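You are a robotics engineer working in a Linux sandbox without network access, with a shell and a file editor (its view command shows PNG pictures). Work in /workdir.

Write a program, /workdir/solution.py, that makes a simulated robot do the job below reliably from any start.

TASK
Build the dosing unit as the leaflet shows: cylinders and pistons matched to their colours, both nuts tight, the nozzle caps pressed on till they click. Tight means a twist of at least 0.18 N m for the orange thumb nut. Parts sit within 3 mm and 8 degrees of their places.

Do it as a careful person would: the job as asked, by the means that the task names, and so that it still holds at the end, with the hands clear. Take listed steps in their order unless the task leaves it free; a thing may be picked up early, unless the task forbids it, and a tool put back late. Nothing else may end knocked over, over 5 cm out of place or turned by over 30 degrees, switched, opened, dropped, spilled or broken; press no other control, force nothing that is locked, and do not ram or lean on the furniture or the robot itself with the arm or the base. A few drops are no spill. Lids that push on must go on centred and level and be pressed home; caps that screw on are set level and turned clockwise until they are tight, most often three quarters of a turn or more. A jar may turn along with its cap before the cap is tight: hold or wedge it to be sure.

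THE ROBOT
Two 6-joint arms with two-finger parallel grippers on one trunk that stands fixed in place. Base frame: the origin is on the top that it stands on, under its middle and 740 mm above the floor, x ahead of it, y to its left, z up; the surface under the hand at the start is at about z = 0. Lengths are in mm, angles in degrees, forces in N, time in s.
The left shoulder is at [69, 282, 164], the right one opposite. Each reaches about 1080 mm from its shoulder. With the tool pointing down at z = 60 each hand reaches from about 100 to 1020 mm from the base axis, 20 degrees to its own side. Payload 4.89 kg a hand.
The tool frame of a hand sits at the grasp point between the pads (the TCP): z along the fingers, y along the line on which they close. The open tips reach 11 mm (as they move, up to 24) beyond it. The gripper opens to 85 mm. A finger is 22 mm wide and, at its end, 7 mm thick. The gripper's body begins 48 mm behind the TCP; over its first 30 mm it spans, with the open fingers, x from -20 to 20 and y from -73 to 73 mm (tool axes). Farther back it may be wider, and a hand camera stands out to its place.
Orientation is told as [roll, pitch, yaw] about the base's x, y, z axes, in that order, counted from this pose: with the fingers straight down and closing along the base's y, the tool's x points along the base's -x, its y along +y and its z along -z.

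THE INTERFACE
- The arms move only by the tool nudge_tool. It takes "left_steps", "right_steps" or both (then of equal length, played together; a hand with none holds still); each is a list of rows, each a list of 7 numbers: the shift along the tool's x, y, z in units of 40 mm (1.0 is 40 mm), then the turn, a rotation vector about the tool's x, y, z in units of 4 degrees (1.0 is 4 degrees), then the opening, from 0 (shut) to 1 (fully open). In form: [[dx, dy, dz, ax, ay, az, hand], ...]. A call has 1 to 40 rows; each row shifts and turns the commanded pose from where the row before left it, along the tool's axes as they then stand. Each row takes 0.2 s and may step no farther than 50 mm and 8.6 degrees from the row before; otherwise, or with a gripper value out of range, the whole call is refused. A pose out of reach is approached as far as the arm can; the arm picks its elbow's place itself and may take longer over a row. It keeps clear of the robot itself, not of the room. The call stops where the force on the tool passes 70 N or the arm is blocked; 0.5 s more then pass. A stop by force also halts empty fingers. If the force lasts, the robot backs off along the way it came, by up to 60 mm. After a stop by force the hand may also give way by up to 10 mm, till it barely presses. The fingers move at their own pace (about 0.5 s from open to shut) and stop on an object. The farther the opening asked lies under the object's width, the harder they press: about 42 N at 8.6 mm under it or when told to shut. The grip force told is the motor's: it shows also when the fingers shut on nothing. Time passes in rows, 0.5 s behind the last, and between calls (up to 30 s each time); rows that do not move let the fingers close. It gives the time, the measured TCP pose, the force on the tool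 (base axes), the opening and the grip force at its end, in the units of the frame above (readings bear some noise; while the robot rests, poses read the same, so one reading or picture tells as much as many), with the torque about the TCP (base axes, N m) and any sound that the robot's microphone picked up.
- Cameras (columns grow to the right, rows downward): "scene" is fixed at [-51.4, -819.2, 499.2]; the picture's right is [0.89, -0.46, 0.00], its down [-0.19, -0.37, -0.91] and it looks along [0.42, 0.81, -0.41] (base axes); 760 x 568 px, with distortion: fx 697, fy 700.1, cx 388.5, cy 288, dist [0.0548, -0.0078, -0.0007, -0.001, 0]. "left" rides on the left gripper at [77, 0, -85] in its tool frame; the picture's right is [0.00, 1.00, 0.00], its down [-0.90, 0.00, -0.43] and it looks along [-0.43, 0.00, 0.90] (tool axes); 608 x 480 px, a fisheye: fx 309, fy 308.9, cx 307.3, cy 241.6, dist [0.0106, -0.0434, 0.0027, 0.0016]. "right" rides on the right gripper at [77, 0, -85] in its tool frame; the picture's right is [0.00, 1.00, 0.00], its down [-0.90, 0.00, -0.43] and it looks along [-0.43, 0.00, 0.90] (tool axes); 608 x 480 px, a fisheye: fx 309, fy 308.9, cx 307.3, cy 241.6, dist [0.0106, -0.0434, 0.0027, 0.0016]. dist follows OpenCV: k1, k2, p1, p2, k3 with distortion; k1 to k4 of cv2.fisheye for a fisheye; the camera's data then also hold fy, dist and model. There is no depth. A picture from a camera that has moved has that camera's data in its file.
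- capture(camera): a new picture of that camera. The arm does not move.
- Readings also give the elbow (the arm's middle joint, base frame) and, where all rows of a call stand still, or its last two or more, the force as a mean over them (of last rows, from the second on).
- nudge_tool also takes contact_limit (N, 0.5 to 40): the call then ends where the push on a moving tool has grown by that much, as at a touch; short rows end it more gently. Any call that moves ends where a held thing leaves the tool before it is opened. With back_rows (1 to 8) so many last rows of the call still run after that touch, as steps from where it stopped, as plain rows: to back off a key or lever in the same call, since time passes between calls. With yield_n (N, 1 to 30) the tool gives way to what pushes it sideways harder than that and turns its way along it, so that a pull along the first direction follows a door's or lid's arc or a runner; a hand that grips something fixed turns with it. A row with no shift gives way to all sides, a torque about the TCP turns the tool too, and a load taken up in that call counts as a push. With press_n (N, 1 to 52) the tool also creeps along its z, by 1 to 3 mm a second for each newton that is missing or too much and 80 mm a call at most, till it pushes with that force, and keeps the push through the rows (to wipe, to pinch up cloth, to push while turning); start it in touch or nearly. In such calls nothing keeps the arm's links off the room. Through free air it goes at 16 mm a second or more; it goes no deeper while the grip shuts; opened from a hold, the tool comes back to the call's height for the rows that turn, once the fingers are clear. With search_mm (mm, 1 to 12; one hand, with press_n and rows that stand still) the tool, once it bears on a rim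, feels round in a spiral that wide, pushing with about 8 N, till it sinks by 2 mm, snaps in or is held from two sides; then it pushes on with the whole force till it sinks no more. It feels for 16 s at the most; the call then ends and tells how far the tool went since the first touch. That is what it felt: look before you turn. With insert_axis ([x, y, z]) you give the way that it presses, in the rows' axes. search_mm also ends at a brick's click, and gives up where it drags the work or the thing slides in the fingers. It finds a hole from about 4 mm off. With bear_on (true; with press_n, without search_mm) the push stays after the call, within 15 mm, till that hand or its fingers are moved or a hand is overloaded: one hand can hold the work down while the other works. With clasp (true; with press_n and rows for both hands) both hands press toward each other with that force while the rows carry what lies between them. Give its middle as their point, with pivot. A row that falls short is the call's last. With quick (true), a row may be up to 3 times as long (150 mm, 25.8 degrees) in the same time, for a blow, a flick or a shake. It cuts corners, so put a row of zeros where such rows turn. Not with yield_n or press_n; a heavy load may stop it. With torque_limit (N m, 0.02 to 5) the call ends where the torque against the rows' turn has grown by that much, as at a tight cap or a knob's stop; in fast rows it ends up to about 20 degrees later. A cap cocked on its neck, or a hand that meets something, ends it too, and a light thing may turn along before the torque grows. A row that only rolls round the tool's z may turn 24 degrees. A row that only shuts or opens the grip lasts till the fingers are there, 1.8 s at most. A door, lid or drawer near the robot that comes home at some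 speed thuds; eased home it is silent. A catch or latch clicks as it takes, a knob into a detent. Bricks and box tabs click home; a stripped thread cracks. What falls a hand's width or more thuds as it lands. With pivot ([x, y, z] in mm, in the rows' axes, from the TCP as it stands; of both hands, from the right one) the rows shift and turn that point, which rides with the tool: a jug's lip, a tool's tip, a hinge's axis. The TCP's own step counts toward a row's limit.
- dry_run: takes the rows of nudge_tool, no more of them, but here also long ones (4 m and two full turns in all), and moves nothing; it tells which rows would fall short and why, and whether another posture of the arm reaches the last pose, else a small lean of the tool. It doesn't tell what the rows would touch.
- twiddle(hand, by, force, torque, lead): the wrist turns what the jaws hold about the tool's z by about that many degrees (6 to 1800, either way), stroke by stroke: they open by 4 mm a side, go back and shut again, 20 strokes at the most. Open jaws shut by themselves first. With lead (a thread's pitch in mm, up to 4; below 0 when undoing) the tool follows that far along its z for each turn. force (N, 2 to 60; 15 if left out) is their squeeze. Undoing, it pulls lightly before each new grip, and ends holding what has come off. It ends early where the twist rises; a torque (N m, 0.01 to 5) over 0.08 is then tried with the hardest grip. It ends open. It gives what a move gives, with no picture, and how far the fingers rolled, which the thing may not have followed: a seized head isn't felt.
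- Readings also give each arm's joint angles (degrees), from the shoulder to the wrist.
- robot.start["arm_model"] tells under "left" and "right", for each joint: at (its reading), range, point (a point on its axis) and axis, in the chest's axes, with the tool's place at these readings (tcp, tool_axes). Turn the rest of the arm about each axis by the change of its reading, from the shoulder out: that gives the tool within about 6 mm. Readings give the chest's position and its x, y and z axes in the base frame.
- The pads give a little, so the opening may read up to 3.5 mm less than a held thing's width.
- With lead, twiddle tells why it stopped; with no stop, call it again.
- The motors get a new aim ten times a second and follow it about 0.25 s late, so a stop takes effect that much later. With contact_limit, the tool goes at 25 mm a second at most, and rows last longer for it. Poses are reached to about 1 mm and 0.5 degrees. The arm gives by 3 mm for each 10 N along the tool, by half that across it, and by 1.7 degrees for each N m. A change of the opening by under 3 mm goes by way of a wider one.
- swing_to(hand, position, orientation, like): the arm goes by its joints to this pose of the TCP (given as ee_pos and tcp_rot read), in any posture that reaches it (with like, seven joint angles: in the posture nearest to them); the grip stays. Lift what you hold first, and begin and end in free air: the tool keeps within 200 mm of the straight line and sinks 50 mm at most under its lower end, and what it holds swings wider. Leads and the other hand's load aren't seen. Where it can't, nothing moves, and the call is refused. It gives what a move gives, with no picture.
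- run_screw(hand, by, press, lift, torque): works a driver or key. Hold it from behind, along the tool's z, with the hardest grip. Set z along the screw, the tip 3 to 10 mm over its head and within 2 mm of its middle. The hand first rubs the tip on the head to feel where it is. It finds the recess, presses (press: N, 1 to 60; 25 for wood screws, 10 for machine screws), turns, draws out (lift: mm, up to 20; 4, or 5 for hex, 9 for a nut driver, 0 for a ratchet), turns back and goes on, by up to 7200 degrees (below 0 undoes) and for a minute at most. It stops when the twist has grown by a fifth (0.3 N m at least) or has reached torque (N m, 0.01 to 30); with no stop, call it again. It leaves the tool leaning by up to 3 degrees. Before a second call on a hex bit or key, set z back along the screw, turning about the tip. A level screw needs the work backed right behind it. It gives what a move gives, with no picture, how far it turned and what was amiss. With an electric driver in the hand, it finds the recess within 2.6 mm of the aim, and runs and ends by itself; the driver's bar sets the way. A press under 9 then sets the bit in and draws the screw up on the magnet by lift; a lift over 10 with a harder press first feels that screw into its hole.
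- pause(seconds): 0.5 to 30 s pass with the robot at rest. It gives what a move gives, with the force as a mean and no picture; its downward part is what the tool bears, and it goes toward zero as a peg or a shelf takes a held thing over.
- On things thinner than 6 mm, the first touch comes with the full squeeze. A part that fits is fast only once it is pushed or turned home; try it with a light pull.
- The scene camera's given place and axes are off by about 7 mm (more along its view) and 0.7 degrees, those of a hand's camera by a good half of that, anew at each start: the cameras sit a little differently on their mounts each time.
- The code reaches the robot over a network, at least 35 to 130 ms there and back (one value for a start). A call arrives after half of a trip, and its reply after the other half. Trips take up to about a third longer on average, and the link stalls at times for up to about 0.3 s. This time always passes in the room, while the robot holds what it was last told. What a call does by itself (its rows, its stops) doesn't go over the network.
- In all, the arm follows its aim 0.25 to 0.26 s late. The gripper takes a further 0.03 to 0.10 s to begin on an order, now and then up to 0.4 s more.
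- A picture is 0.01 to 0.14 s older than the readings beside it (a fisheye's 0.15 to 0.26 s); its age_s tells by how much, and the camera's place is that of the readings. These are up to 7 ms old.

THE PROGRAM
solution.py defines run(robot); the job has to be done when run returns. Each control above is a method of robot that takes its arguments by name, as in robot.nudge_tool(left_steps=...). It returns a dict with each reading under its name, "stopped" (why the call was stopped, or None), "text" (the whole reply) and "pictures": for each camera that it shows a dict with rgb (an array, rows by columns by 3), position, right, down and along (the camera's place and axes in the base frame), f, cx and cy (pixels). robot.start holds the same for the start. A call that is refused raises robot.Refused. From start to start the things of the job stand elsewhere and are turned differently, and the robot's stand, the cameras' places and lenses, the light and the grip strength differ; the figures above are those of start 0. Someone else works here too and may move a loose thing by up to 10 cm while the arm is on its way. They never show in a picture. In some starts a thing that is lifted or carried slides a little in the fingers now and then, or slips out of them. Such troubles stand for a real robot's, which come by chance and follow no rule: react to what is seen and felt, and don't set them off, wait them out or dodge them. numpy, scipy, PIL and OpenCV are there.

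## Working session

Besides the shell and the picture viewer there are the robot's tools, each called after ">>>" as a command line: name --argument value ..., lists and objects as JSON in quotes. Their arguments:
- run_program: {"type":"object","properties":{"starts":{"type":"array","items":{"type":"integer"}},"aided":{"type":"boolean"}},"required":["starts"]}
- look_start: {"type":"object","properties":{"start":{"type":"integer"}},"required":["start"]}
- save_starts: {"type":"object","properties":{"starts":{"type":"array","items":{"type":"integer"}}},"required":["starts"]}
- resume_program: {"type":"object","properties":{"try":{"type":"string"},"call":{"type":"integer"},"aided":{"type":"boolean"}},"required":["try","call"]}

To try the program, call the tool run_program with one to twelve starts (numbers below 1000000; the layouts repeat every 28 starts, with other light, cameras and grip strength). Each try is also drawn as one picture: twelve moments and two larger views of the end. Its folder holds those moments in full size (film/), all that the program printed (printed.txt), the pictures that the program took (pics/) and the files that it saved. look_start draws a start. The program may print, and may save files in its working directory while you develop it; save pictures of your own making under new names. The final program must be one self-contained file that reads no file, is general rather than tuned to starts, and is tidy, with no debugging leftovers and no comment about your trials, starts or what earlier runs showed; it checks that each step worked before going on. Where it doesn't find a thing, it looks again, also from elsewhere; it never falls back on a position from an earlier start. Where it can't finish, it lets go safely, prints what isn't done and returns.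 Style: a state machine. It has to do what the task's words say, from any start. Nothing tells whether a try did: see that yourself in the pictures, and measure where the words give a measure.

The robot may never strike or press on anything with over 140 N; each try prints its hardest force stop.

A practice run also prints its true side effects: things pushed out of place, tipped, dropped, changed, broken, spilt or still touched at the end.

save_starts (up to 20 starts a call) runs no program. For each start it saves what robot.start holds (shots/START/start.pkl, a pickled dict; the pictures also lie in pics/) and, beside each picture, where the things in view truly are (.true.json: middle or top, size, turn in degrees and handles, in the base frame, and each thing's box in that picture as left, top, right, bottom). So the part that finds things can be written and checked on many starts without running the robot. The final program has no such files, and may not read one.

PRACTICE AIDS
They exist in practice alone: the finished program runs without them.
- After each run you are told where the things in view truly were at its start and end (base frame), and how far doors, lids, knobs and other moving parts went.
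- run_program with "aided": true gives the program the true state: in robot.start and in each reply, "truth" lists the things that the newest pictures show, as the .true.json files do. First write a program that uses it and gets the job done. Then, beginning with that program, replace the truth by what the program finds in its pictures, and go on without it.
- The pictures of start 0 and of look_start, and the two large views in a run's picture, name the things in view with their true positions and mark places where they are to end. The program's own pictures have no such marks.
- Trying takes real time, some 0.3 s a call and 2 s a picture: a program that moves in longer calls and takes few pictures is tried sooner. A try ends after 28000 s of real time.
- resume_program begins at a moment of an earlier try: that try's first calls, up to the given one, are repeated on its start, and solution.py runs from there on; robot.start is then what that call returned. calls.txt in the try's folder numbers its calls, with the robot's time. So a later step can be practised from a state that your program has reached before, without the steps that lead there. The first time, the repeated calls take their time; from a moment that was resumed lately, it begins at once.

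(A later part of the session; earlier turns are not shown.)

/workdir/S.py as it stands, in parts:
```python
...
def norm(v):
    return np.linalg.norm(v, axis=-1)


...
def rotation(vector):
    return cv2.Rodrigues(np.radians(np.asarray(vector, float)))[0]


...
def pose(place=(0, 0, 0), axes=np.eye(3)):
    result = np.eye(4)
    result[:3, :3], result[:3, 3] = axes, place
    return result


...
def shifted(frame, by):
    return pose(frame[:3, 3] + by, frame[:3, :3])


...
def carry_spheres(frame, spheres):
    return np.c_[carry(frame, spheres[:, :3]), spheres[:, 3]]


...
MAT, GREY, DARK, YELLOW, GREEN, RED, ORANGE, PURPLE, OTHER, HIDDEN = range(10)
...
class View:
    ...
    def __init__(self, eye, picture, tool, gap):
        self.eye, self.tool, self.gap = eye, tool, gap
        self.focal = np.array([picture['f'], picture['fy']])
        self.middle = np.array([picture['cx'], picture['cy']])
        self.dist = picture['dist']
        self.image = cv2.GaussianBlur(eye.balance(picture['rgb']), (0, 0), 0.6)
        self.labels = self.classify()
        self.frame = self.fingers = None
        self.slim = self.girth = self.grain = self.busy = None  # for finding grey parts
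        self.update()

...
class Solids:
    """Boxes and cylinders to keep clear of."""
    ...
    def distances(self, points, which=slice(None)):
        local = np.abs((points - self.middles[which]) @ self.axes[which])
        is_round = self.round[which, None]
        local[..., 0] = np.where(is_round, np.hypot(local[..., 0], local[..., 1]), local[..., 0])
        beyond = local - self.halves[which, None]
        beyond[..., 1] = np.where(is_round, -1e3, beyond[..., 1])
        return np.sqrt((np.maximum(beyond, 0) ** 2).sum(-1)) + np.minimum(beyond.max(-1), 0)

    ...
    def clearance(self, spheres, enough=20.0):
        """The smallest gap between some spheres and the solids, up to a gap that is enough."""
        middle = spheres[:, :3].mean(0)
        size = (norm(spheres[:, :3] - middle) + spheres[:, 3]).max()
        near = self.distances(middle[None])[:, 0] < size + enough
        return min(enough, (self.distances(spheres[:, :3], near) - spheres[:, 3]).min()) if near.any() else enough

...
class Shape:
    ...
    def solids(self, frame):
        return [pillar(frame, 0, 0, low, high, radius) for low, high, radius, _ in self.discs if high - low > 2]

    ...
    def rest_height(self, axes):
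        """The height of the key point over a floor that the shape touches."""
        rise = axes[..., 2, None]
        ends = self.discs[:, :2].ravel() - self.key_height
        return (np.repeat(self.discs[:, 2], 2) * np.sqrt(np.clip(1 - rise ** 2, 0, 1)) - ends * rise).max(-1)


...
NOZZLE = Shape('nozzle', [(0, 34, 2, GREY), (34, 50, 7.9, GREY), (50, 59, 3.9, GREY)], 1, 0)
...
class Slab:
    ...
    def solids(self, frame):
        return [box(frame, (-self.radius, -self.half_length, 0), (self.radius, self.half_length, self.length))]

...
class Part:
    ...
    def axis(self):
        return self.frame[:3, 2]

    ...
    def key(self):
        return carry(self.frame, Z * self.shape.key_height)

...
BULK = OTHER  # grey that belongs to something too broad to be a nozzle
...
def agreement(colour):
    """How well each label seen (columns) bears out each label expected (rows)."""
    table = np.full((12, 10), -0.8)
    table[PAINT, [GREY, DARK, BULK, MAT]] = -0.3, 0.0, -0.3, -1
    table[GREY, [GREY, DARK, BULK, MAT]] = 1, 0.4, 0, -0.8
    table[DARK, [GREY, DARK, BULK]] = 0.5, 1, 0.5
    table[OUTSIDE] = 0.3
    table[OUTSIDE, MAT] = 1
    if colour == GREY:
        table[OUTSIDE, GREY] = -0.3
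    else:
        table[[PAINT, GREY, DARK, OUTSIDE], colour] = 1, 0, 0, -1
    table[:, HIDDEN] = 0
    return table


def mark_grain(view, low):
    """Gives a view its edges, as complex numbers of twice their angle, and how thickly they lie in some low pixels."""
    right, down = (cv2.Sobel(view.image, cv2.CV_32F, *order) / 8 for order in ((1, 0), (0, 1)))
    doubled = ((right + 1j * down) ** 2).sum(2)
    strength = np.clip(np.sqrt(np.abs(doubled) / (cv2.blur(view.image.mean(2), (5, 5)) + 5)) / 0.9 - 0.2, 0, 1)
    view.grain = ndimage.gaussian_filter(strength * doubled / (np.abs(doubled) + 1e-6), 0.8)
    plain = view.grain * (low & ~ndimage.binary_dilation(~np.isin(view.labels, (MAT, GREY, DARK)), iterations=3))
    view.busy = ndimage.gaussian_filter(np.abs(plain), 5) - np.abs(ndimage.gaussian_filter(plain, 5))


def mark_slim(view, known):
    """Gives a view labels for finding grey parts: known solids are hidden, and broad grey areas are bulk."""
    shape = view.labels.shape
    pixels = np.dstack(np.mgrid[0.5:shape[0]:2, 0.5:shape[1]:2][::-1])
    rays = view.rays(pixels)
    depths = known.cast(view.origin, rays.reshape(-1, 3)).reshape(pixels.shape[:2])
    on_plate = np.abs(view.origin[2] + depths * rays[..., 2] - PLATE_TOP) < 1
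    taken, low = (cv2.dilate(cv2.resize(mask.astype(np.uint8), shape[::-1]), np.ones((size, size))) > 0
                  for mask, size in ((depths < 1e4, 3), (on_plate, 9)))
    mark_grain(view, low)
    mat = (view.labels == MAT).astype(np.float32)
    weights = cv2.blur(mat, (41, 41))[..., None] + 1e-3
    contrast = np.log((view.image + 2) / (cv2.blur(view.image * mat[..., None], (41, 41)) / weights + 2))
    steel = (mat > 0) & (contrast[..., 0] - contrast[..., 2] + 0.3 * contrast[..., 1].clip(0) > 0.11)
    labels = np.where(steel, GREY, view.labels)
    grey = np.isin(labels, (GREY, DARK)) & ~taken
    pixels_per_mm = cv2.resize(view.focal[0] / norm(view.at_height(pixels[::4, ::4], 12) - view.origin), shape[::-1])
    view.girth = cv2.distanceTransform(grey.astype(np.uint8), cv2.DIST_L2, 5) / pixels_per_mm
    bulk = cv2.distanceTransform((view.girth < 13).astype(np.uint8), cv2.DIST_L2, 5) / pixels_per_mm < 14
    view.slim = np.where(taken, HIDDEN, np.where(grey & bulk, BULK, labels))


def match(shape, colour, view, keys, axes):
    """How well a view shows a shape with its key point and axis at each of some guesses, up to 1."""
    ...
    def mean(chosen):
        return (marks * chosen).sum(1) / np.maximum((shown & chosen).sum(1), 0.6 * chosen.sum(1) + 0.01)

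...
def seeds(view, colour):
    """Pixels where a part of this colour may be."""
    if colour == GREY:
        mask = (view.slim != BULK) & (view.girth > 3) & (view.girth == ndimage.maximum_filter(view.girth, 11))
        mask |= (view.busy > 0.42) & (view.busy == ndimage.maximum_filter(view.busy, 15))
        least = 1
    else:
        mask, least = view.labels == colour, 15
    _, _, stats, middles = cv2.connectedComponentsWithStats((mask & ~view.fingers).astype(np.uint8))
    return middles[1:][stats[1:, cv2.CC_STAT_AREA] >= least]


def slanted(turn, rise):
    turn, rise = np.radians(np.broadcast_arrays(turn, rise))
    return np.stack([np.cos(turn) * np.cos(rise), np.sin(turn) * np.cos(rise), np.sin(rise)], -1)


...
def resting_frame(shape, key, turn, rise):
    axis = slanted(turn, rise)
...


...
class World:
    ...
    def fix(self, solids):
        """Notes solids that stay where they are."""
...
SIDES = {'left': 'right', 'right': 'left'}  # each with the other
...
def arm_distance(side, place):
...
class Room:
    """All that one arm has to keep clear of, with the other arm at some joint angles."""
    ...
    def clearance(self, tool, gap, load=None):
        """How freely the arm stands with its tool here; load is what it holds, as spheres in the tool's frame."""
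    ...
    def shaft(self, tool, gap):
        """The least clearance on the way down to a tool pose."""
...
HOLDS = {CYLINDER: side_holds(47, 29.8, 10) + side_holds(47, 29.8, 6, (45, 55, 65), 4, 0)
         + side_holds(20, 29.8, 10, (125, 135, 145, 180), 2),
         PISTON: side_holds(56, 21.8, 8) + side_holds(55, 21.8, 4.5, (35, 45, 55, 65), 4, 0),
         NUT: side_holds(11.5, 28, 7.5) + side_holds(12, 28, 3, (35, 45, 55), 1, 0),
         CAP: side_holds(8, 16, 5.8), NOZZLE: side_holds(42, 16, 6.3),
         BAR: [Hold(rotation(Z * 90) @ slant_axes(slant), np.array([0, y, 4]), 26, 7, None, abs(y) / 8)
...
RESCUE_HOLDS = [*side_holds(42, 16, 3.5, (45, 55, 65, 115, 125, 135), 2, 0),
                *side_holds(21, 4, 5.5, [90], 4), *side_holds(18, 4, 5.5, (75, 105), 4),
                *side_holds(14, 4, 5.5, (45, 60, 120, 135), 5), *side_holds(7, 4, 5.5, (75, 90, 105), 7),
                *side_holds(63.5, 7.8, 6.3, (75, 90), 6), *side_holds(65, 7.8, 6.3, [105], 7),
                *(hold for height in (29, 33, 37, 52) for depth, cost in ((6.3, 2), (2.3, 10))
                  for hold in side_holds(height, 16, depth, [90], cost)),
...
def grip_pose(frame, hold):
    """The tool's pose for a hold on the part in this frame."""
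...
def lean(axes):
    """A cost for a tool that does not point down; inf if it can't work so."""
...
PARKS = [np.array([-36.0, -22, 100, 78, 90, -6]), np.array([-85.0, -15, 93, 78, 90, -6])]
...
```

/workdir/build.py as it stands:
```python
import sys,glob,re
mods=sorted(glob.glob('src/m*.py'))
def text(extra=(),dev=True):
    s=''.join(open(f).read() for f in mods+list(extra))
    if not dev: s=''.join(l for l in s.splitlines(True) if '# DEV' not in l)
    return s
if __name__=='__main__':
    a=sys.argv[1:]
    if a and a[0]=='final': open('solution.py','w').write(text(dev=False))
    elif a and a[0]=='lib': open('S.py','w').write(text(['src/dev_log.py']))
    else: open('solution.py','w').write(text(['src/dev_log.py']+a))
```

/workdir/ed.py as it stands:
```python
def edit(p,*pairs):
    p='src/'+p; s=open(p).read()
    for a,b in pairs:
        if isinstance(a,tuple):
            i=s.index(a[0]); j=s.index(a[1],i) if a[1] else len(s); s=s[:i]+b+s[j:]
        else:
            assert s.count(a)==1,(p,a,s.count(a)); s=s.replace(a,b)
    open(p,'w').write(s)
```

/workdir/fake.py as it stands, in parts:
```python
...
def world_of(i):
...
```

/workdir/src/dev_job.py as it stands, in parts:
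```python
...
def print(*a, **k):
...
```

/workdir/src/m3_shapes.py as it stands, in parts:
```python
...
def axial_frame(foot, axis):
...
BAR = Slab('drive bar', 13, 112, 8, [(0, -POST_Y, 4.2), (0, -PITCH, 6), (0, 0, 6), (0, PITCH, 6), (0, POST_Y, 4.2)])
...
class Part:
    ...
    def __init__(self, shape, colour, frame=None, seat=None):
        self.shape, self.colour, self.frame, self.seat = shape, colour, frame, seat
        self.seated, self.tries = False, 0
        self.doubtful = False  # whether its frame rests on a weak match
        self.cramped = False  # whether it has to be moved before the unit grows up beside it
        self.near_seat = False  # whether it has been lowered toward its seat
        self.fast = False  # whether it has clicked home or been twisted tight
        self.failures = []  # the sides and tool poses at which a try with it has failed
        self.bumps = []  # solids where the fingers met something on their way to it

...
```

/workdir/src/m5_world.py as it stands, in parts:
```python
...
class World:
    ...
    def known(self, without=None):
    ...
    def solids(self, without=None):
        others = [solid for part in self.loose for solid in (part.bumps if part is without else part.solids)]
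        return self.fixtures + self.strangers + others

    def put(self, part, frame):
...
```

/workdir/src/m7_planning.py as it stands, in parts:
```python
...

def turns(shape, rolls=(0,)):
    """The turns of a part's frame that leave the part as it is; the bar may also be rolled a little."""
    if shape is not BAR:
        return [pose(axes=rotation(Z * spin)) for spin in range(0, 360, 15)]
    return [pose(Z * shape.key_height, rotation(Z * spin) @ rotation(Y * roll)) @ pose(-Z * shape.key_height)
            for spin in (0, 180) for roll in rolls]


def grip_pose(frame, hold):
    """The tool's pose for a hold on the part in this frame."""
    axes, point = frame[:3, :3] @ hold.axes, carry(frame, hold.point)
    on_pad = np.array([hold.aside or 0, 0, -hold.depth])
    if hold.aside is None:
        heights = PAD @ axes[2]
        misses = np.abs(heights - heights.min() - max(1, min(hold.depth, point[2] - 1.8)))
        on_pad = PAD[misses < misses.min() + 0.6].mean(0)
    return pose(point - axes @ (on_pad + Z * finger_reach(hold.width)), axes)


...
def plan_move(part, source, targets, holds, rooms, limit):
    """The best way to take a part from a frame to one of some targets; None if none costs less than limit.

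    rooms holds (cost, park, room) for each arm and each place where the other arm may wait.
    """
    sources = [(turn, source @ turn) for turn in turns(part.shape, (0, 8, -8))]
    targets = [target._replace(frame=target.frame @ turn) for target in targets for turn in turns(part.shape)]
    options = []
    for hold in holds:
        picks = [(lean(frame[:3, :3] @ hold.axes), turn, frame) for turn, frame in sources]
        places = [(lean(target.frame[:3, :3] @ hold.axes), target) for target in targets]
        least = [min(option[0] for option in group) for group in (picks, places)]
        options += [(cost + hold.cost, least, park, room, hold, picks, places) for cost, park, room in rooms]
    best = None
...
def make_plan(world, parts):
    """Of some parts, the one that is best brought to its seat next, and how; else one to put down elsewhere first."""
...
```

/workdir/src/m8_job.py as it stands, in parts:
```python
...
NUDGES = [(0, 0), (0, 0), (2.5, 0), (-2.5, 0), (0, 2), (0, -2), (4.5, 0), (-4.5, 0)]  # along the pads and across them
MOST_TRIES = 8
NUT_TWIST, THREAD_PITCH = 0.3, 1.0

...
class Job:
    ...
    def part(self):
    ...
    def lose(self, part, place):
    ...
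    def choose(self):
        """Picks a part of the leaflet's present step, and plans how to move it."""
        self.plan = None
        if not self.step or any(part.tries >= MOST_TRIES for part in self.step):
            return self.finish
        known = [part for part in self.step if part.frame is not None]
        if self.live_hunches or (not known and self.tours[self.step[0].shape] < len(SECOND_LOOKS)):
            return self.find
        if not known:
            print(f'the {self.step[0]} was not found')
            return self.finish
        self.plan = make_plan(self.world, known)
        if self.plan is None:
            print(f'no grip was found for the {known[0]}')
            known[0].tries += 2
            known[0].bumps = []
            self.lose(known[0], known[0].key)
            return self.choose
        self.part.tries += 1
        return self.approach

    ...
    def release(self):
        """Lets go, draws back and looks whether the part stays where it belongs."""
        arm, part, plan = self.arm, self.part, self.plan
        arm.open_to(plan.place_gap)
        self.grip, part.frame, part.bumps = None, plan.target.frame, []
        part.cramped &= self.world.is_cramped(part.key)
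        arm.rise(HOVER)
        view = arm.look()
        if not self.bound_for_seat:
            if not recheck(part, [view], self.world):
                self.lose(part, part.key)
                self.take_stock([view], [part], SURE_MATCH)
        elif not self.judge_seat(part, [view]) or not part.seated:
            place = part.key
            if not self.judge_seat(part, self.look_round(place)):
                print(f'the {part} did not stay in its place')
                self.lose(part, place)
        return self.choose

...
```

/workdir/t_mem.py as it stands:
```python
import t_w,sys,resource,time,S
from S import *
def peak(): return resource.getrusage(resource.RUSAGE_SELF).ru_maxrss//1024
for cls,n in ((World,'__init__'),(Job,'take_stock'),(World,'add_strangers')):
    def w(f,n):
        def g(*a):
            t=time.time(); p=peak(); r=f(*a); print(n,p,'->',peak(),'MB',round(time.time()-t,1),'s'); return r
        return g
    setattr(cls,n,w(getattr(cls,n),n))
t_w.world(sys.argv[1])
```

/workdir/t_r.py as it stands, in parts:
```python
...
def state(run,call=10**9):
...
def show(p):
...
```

```bash
cd /workdir && python3 - <<'EOF'
from ed import edit
edit('m4_finding.py',
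("""    \"\"\"Gives a view its edges, as complex numbers of twice their angle, and how thickly they lie in some low pixels.\"\"\"
""","""    \"\"\"Gives a view its edges, as complex numbers of twice their angle; tells how thickly they lie in some pixels.\"\"\"
"""),
("def mark_grain(view, low):","def mark_grain(view, where):"),
("view.grain * (low & ~","view.grain * (where & ~"),
("    view.busy = ndimage.gaussian_filter(np.abs(plain), 5)","    return ndimage.gaussian_filter(np.abs(plain), 5)"),
("    mark_grain(view, low)\n","    busy = mark_grain(view, low)\n"),
("    view.girth = cv2.distanceTransform(grey","    girth = cv2.distanceTransform(grey"),
("(view.girth < 13)","(girth < 13)"),
("""np.where(grey & bulk, BULK, labels))
""","""np.where(grey & bulk, BULK, labels))
    view.specks = (view.slim != BULK) & (girth > 3) & (girth == ndimage.maximum_filter(girth, 11))
    view.specks |= (busy > 0.42) & (busy == ndimage.maximum_filter(busy, 15))
"""),
(("    if colour == GREY:\n        mask = (view.slim","    _, _, stats"),"    mask, least = (view.specks, 1) if colour == GREY else (view.labels == colour, 15)\n"),
("Gives a view labels for finding grey parts: known solids are hidden, and broad grey areas are bulk.\"\"\"","Gives a view the specks where a grey part may be, and labels with known solids hidden and broad grey as bulk.\"\"\""))
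edit('m1_camera.py',("self.slim = self.girth = self.grain = self.busy = None","self.slim = self.specks = self.grain = None"))
EOF
python3 build.py lib; timeout 550 python3 t_mem.py 024_start3052
cat > t_mc.py <<'EOF'
# Monte Carlo: how often has a part no pick at all?
import S,sys,fake,time,pickle
from S import *
def final_solids(w,p):
    k=w.parts.index(p)
    return w.fixtures+w.strangers+[s for i,q in enumerate(w.parts) if q is not p for s in (q.shape.solids(q.seat) if i<k else q.solids)]
def best_pick(solids,p,H,step=15,margins=(2.5,)):
    best=-99,None
    rooms=[Room(s,solids,PARKS[1]) for s in sorted(SIDES,key=lambda s:arm_distance(s,p.key))]
    for h in H:
        for spin in np.arange(0,360,step):
            f=p.frame@pose(axes=rotation(Z*spin))
            if not np.isfinite(lean(f[:3,:3]@h.axes)): continue
            T=grip_pose(f,h)
            for r in rooms:
                c=r.shaft(T,h.width+5)
                if c>best[0]: best=c,h
                if c>3: return best
    return best
def sample(rng,shape,lying):
    while True:
        i=int(rng.integers(28)); w=fake.world_of(i); p=[q for q in w.parts if q.shape is shape][-1]
        so=Solids(w.solids(p))
        for _ in range(50):
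            c=np.r_[w.base[0,3]+rng.uniform(-290,125),w.base[1,3]+rng.uniform(-310,400)]
            way=(rng.uniform(0,360),shape.lying) if lying else (0,90)
            p.frame=resting_frame(shape,np.r_[c,shape.rest_height(slanted(*way))],*way)
            gap=so.clearance(carry_spheres(p.frame,shape.spheres)*[1,1,1,.8],30)
            if c[0]>90 and 0<gap<15: return i,w,p,gap
if __name__=='__main__':
    rng=np.random.default_rng(int(sys.argv[1])); shape=getattr(S,sys.argv[2]); lying=sys.argv[3]=='1'; t=time.time(); out=[]
    H=HOLDS[shape]+(RESCUE_HOLDS if shape is NOZZLE else [])
    while time.time()-t<float(sys.argv[4]):
        i,w,p,gap=sample(rng,shape,lying); r=[]
        for so in (final_solids(w,p),w.solids(p)):
            for step in (15,7.5):
                r.append(best_pick(so,p,H,step)[0] if not r or r[-1]<3 else r[-1])
        out.append(r)
        if max(r)<1.2:
            so=w.solids(p); d=Solids(so).distances(p.key[None])[:,0]; k=d.argmin()
            print(i,(p.key-w.base[:3,3]).round(),p.axis.round(1),'gap',round(gap,1),np.round(r,1),'near',so[k][1].round())
    out=np.array(out); print(len(out),'ok share',(out>1.2).mean(0).round(2),'relaxed',(out>-1).mean(0).round(2))
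EOF
(timeout 300 python3 t_mc.py 1 NOZZLE 1 200 > /tmp/mc1.txt &  timeout 300 python3 t_mc.py 2 CAP 0 60 >/tmp/mc2.txt; timeout 300 python3 t_mc.py 2 NUT 0 60 >/tmp/mc3.txt; timeout 300 python3 t_mc.py 2 PISTON 0 60 >/tmp/mc4.txt; wait); tail -n 25 /tmp/mc1.txt; tail -n 4 /tmp/mc[234].txt
```

```text
__init__ 231 -> 237 MB 1.9 s
take_stock 237 -> 315 MB 73.9 s
add_strangers 315 -> 315 MB 1.8 s
24 [ 42. 100.   8.] [ 0.5 -0.9  0. ] gap 0.2 [-0.4  0.2  0.4  0.6] near [ 60. 115.  14.]
4 [-278.  289.    8.] [-0.7 -0.7  0. ] gap 12.5 [-1.  -0.2 -1.  -0.2] near [77. 77. 12.]
25 [-285.  314.    8.] [0.9 0.3 0. ] gap 11.0 [-0.4 -0.1 -0.4 -0.1] near [77. 77. 12.]
1 [-285. -309.    8.] [-0.2 -1.   0. ] gap 5.5 [-1.1 -0.2 -1.1 -0.2] near [77. 77. 12.]
7 [-260.  348.    8.] [0.8 0.6 0. ] gap 13.9 [-0.2 -0.2 -0.2 -0.2] near [77. 77. 12.]
6 [-266. -306.    8.] [0.3 1.  0. ] gap 10.6 [-0.4 -0.2 -0.4 -0.2] near [77. 77. 12.]
0 [-274. -275.    8.] [-0.2 -1.   0. ] gap 10.2 [-0.5 -0.2 -0.5 -0.2] near [77. 77. 12.]
21 [-270. -273.    8.] [-0.3 -1.   0. ] gap 10.2 [-0.7 -0.2 -0.7 -0.2] near [77. 77. 12.]
11 [-203. -223.    8.] [ 1.  -0.1  0. ] gap 14.8 [-0.1 -0.1 -0.1 -0.1] near [77. 77. 12.]
19 [-223. -226.    8.] [-0.3  1.   0. ] gap 13.2 [-1.2 -0.2 -0.1 -0.1] near [77. 77. 12.]
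17 [-258. -222.    8.] [1.  0.1 0. ] gap 6.1 [-1.1 -0.2 -1.1 -0.2] near [77. 77. 12.]
26 [  54. -157.    8.] [-0.9  0.5  0. ] gap 1.0 [-0.  -0.   0.6  0.6] near [42. 70. 14.]
11 [-134. -215.    8.] [-0.4  0.9  0. ] gap 1.8 [ 0.1  0.1 -0.2 -0.2] near [8. 8. 7.]
21 [-270. -229.    8.] [-0.1  1.   0. ] gap 14.0 [-0.1 -0.1 -1.2 -0.2] near [77. 77. 12.]
15 [-258.  358.    8.] [-1.   0.1  0. ] gap 1.4 [-0. -0. -0. -0.] near [77. 77. 12.]
17 [-259. -234.    8.] [ 1.  -0.2  0. ] gap 8.0 [-1.  -0.2 -1.  -0.2] near [77. 77. 12.]
19 [-274. -183.    8.] [ 0.6 -0.8  0. ] gap 1.2 [-1.  -0.1 -1.  -0.1] near [77. 77. 12.]
27 [-246. -257.    8.] [-0.5  0.8  0. ] gap 2.4 [-0.1 -0.1 -0.5 -0.2] near [77. 77. 12.]
9 [-266. -268.    8.] [-0.3 -1.   0. ] gap 4.1 [-0. -0. -0. -0.] near [8. 8. 7.]
11 [ 96. -89.   8.] [ 0. -1.  0.] gap 3.1 [-0.9 -0.1 -1.1 -0.1] near [ 45. 215. 154.]
8 [-168.  389.    8.] [ 0.1 -1.   0. ] gap 13.0 [-1.2 -0.2 -1.2 -0.2] near [77. 77. 12.]
27 [-205. -207.    8.] [-0.6  0.8  0. ] gap 5.5 [-0.2 -0.2 -0.2 -0.2] near [8. 8. 7.]
21 [-253. -283.    8.] [ 0.8 -0.7  0. ] gap 2.5 [-1.2 -0.2 -1.2 -0.2] near [77. 77. 12.]
13 [-220. -302.    8.] [-0.7  0.7  0. ] gap 5.7 [-1.  -0.2 -1.  -0.2] near [77. 77. 12.]
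2174 ok share [0.98 0.98 0.98 0.99] relaxed [1.   1.   0.99 1.  ]
==> /tmp/mc2.txt <==
18 [ -40. -161.    8.] [0. 0. 1.] gap 1.1 [-2.1 -2.1 -2.1 -2.1] near [42. 70. 14.]
17 [43. 20.  8.] [0. 0. 1.] gap 3.0 [-0.1 -0.1 -0.1 -0.1] near [ 60. 115.  14.]
22 [  16. -124.    8.] [0. 0. 1.] gap 1.6 [-1.6 -0.1 -1.6 -0.1] near [ 60. 115.  14.]
245 ok share [0.9 0.9 0.9 0.9] relaxed [0.98 0.99 0.97 0.99]

==> /tmp/mc3.txt <==
19 [-247. -196.   12.] [0. 0. 1.] gap 2.9 [-0. -0. -0. -0.] near [77. 77. 12.]
2 [  14. -132.   12.] [0. 0. 1.] gap 3.9 [-0.8 -0.8 -0.8 -0.8] near [ 60. 115.  14.]
21 [-268. -234.   12.] [0. 0. 1.] gap 10.1 [-0. -0. -0. -0.] near [77. 77. 12.]
289 ok share [0.95 0.95 0.94 0.94] relaxed [1. 1. 1. 1.]

==> /tmp/mc4.txt <==
27 [-272. -238.   56.] [0. 0. 1.] gap 1.1 [-0.3 -0.  -0.3 -0. ] near [ 63.  63. 118.]
4 [-283.  289.   56.] [0. 0. 1.] gap 14.2 [-0. -0. -0. -0.] near [ 63.  63. 118.]
12 [-268. -308.   56.] [0. 0. 1.] gap 14.6 [-0. -0. -0. -0.] near [ 63.  63. 118.]
936 ok share [0.98 0.98 0.98 0.98] relaxed [1. 1. 1. 1.]
```

```bash
cd /workdir && python3 - <<'EOF'
from ed import edit
edit('m7_planning.py',
(("def turns(shape","def grip_pose"),'''def turns(shape, step=15.0, rolls=(0,)):
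    """The turns of a part's frame that leave the part as it is; the bar may also be rolled a little."""
    if shape is not BAR:
        return [pose(axes=rotation(Z * spin)) for spin in np.arange(0, 360, step)]
    return [pose(Z * shape.key_height, rotation(Z * spin) @ rotation(Y * roll)) @ pose(-Z * shape.key_height)
            for spin in (0, 180) for roll in rolls]


'''),
("turns(part.shape, (0, 8, -8))]","turns(part.shape, 15 if abs(source[2, 2]) > 0.5 else 5, (0, 8, -8))]"))
edit('m3_shapes.py',
("""        self.bumps = []""","""        self.daring = 0.0  # how much closer than usual the hand may go to things, to get at it
        self.bumps = []"""))
edit('m5_world.py',
("""        others = [solid for part in self.loose for solid in (part.bumps if part is without else part.solids)]
        return self.fixtures + self.strangers + others
""","""        \"\"\"All that a hand has to keep clear of while it deals with some part.\"\"\"
        others = [solid for part in self.loose for solid in (part.bumps if part is without else part.solids)]
        daring = without.daring if without else 0
        return [(frame, half - daring, is_round) for frame, half, is_round in self.fixtures + self.strangers + others]
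"""))
edit('m8_job.py',
("""            known[0].tries += 2
            known[0].bumps = []
            self.lose(known[0], known[0].key)
""","""            part = known[0]
            part.tries, part.daring, part.bumps = part.tries + 1, min(part.daring + 1, MOST_DARING), []
            self.lose(part, part.key)
"""),
("MOST_TRIES = 8\n","MOST_TRIES, MOST_DARING = 10, 3.0\n"),
("""        self.grip, part.frame, part.bumps = None, plan.target.frame, []
""","""        self.grip, part.frame, part.bumps, part.daring = None, plan.target.frame, [], 0.0
"""))
EOF
python3 build.py lib; cat > t_e13.py <<'EOF'
from t_r import *
import time
run='024_start3052'
w,m=state(run)
p=[p for p in w.parts if p.shape is NOZZLE and not p.seated][0]
for dx,d in ((0,0),(1,0),(2,0),(3,0),(3,1),(3,2)):
    p.frame=axial_frame(np.array([529.47+dx,-24.79,7.9])-42*np.array([.17,-.985,0]),np.array([.17,-.985,0])); p.daring=d
    t=time.time(); pl=make_plan(w,[p]); print(dx,d,round(time.time()-t),end=''); show(pl)
    if pl: T=grip_pose(p.frame@pl.turn,pl.hold); print('      ',T[:3,2].round(2),T[:3,1].round(2),pl.hold.point,pl.hold.aside,round(Room(pl.side,w.solids(p),pl.park).shaft(T,pl.pick_gap),1))
EOF
timeout 550 python3 t_e13.py
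```

```text
0 0 15   nozzle left c24 slant 0 w 16 d -4.6 g14/8 lift 0.0 to [480.  257.    7.9] [-0. -1.  0.]
       [-0.09 -0.01 -1.  ] [-0.17  0.99  0.  ] [ 0.  0. 42.] -5 1.4
1 0 16   nozzle left c30 slant 105 w 4 d 5.5 g8/8 lift 0.0 to [522.  215.    7.9] [-1.  0.  0.]
       [ 0.13 -0.24 -0.96] [-0.98 -0.17 -0.09] [0. 0. 7.] None 1.7
2 0 14   nozzle left c25 slant 0 w 16 d -4.6 g14/8 lift 0.0 to [480.  173.    7.9] [0. 1. 0.]
       [ 0.26  0.04 -0.97] [ 0.17 -0.99  0.  ] [ 0.  0. 42.] 0 1.6
3 0 14   nozzle left c25 slant 0 w 16 d -4.6 g14/8 lift 0.0 to [480.  173.    7.9] [0. 1. 0.]
       [ 0.26  0.04 -0.97] [ 0.17 -0.99  0.  ] [ 0.  0. 42.] 0 1.4
3 1 13   nozzle left c22 slant 0 w 16 d -4.6 g14/8 lift 0.0 to [480.  173.    7.9] [0. 1. 0.]
       [ 0.26  0.04 -0.97] [ 0.17 -0.99  0.  ] [ 0.  0. 42.] 0 2.4
3 2 13   nozzle left c20 slant 0 w 16 d -4.6 g14/8 lift 0.0 to [480.  158.    7.9] [0. 1. 0.]
       [ 0.26  0.04 -0.97] [ 0.17 -0.99  0.  ] [ 0.  0. 42.] 0 3.4
```

```bash
cd /workdir && sed -n '40,70p' fake.py; (timeout 560 python3 fake.py $(seq 0 2 27) > /tmp/fa.txt 2>&1 & timeout 560 python3 fake.py $(seq 1 2 27) > /tmp/fb.txt 2>&1; wait); wc /tmp/f[ab].txt; head -c 1500 /tmp/fa.txt
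```

```text
  for i in map(int,sys.argv[1:]):
    w=world_of(i); o=f'{i}: '; t0=time.time(); at={s:tool_pose(s,PARKS[0]) for s in SIDES}; bad=''
    for n in range(20):
        todo=[p for p in w.parts if not p.seated]
        if not todo: break
        group=[p for p in todo if p.shape is todo[0].shape]; best=None
        best=make_plan(w,group)
        if not best and DRAW: top(w,group[0],i)
        if not best: o+=f' NONE {[(str(p),p.key.round()) for p in group]}'; group[0].frame=group[0].seat; group[0].seated=True; w.fix(group[0].solids); continue
        p,pl=best.part,best; direct=norm(pl.target.frame[:3,3]-p.seat[:3,3])<1
        if pl.cost>(30 if p.shape is NOZZLE else 12) or not direct: o+=f' | {p} {pl.side[0]}{"*" if pl.park[0]<-50 else ""} c{pl.cost:.0f} b{slant(pl.hold)} g{pl.pick_gap-pl.hold.width:.0f}/{pl.place_gap-pl.hold.width:.0f} l{pl.lift:.0f}'+('' if direct else f' STAGE {p.key.round()}')
        room=Room(pl.side,w.solids(p),pl.park); f=p.frame@pl.turn; g=grip_pose(f,pl.hold); grip=inverse(g)@f
        hover=shifted(g,Z*HOVER); over=shifted(pl.target.frame@inverse(grip),Z*(pl.target.mouth-pl.target.frame[2,3]+25))
        r1=room.route(at[pl.side],hover,pl.pick_gap); r2=room.route(hover,over,pl.hold.width,carry_spheres(grip,p.shape.spheres))
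        if r1 is None or r2 is None: o+=f' [route {p} {r1 and len(r1)} {r2 and len(r2)}]'
        at[pl.side]=shifted(over,Z*30); at[SIDES[pl.side]]=tool_pose(SIDES[pl.side],pl.park)
        p.frame=pl.target.frame; p.seated=direct; w.fix(p.solids*int(direct))
    print(o,'  %.0fs'%(time.time()-t0),flush=True)
  14  315 1422 /tmp/fa.txt
  14  309 1405 /tmp/fb.txt
  28  624 2827 total
0:  | nozzle l c4 b105 g14/8 l0 STAGE [463.  57.   8.] | nozzle r c5 b105 g14/8 l0 STAGE [ 503. -211.    8.] | nozzle l c21 bF g14/8 l0 STAGE [529. -24.   8.]   52s
2:  | nozzle l c17 bF g14/8 l0 STAGE [371.  34.   8.] | nozzle r c3 b-90 g14/8 l0 STAGE [ 457. -281.    8.] | nozzle r c3 b90 g14/8 l0 STAGE [  15. -123.    8.]   31s
4:  | nozzle r c13 bF g14/8 l0 STAGE [ 291. -141.    8.]   21s
6:  | nozzle r c11 bN g14/8 l0 STAGE [ 527. -163.    8.] | nozzle r c4 b105 g14/8 l0 STAGE [ 235. -270.    8.] | nozzle r c8 b90 g14/8 l0 STAGE [ 336. -190.    8.]   45s
8:  | nut l c4 b15 g14/8 l0 STAGE [260. 273.  12.] | nozzle r c8 bN g14/8 l0 STAGE [414. -26.   8.] | nozzle r c4 b90 g14/8 l0 STAGE [ 201. -168.    8.]   25s
10:  | nozzle r c17 bF g14/8 l0 STAGE [324. -23.   8.]   21s
12:  | green piston r c19 b45 g14/8 l9 | nozzle r c14 bF g14/8 l0 STAGE [ 108. -268.    8.]   24s
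14:    9s
16:  | nozzle r c4 b-105 g14/8 l0 STAGE [ 576. -326.    8.] | nozzle r c8 bN g14/8 l0 STAGE [ 516. -110.    8.]   26s
18:  | nozzle r c31 b65 g14/8 l12 | nozzle r c5 b105 g14/8 l0 STAGE [ 477. -201.    8.]   20s
20:  | nozzle r c10 b90 g14/8 l0 STAGE [ 334. -261.    8.]   16s
22:  | nozzle r c34 b55 g14/8 l15   8s
24:  | nozzle l c32 b-55 g14/8 l15 | nozzle r c6 b105 g14/8 l0 STAGE [ 480. -175.    8.]   19s
26:  | nozzle r c12 bF g14/8 l0 STAGE [ 314. -126.    8.] | nozzle r c4 b105 g14/8 l0 STAGE [ 277. -327.    8.]   26s
```

```bash
cd /workdir && cat > fake2.py <<'EOF'
import fake,sys
from S import *
for i in map(int,sys.argv[1:]):
    w=fake.world_of(i); rng=np.random.default_rng(i); o=f'{i}:'
    for p in w.parts:
        p.daring=-2.
        if p.frame is not None: p.frame=shifted(p.frame,rng.normal(0,1.2,3)*[1,1,0])
    for n in range(22):
        todo=[p for p in w.parts if not p.seated]
        if not todo: break
        group=[p for p in todo if p.shape is todo[0].shape]
        for d in range(6):
            pl=make_plan(w,group)
            if pl: break
            for p in group: p.daring+=1
            o+=f' {group[0]}{group[0].key.round()}@{group[0].daring:.0f}'
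        if not pl: o+=' NONE'; break
        p=pl.part; direct=norm(pl.target.frame[:3,3]-p.seat[:3,3])<1
        p.frame=pl.target.frame; p.seated=direct; w.fix(p.solids*int(direct))
    print(o,flush=True)
EOF
(timeout 570 python3 fake2.py $(seq 0 2 27) > /tmp/fa.txt 2>&1 & timeout 570 python3 fake2.py $(seq 1 2 27) > /tmp/fb.txt 2>&1; wait); cat /tmp/f[ab].txt | tr '\n' ' '
```

```text
0: 2: 4: 6: 8: 10: 12: 14: 16: 18: 20: 22: 24: 26: 1: 3: 5: 7: 9: 11: 13: 15: 17: 19: 21: 23: nozzle[ 406. -163.    8.]@-1 25: 27: 
```

```bash
cd /workdir && rm -rf runs/023_*; python3 build.py src/dev_job.py; (nohup sh -c 'for i in $(seq 1 400); do echo $(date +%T) $(free -m | awk "/Mem/{print \$3,\$7}"); sleep 15; done' > /tmp/mem.txt 2>&1 &)
```

```text
(no output)
```

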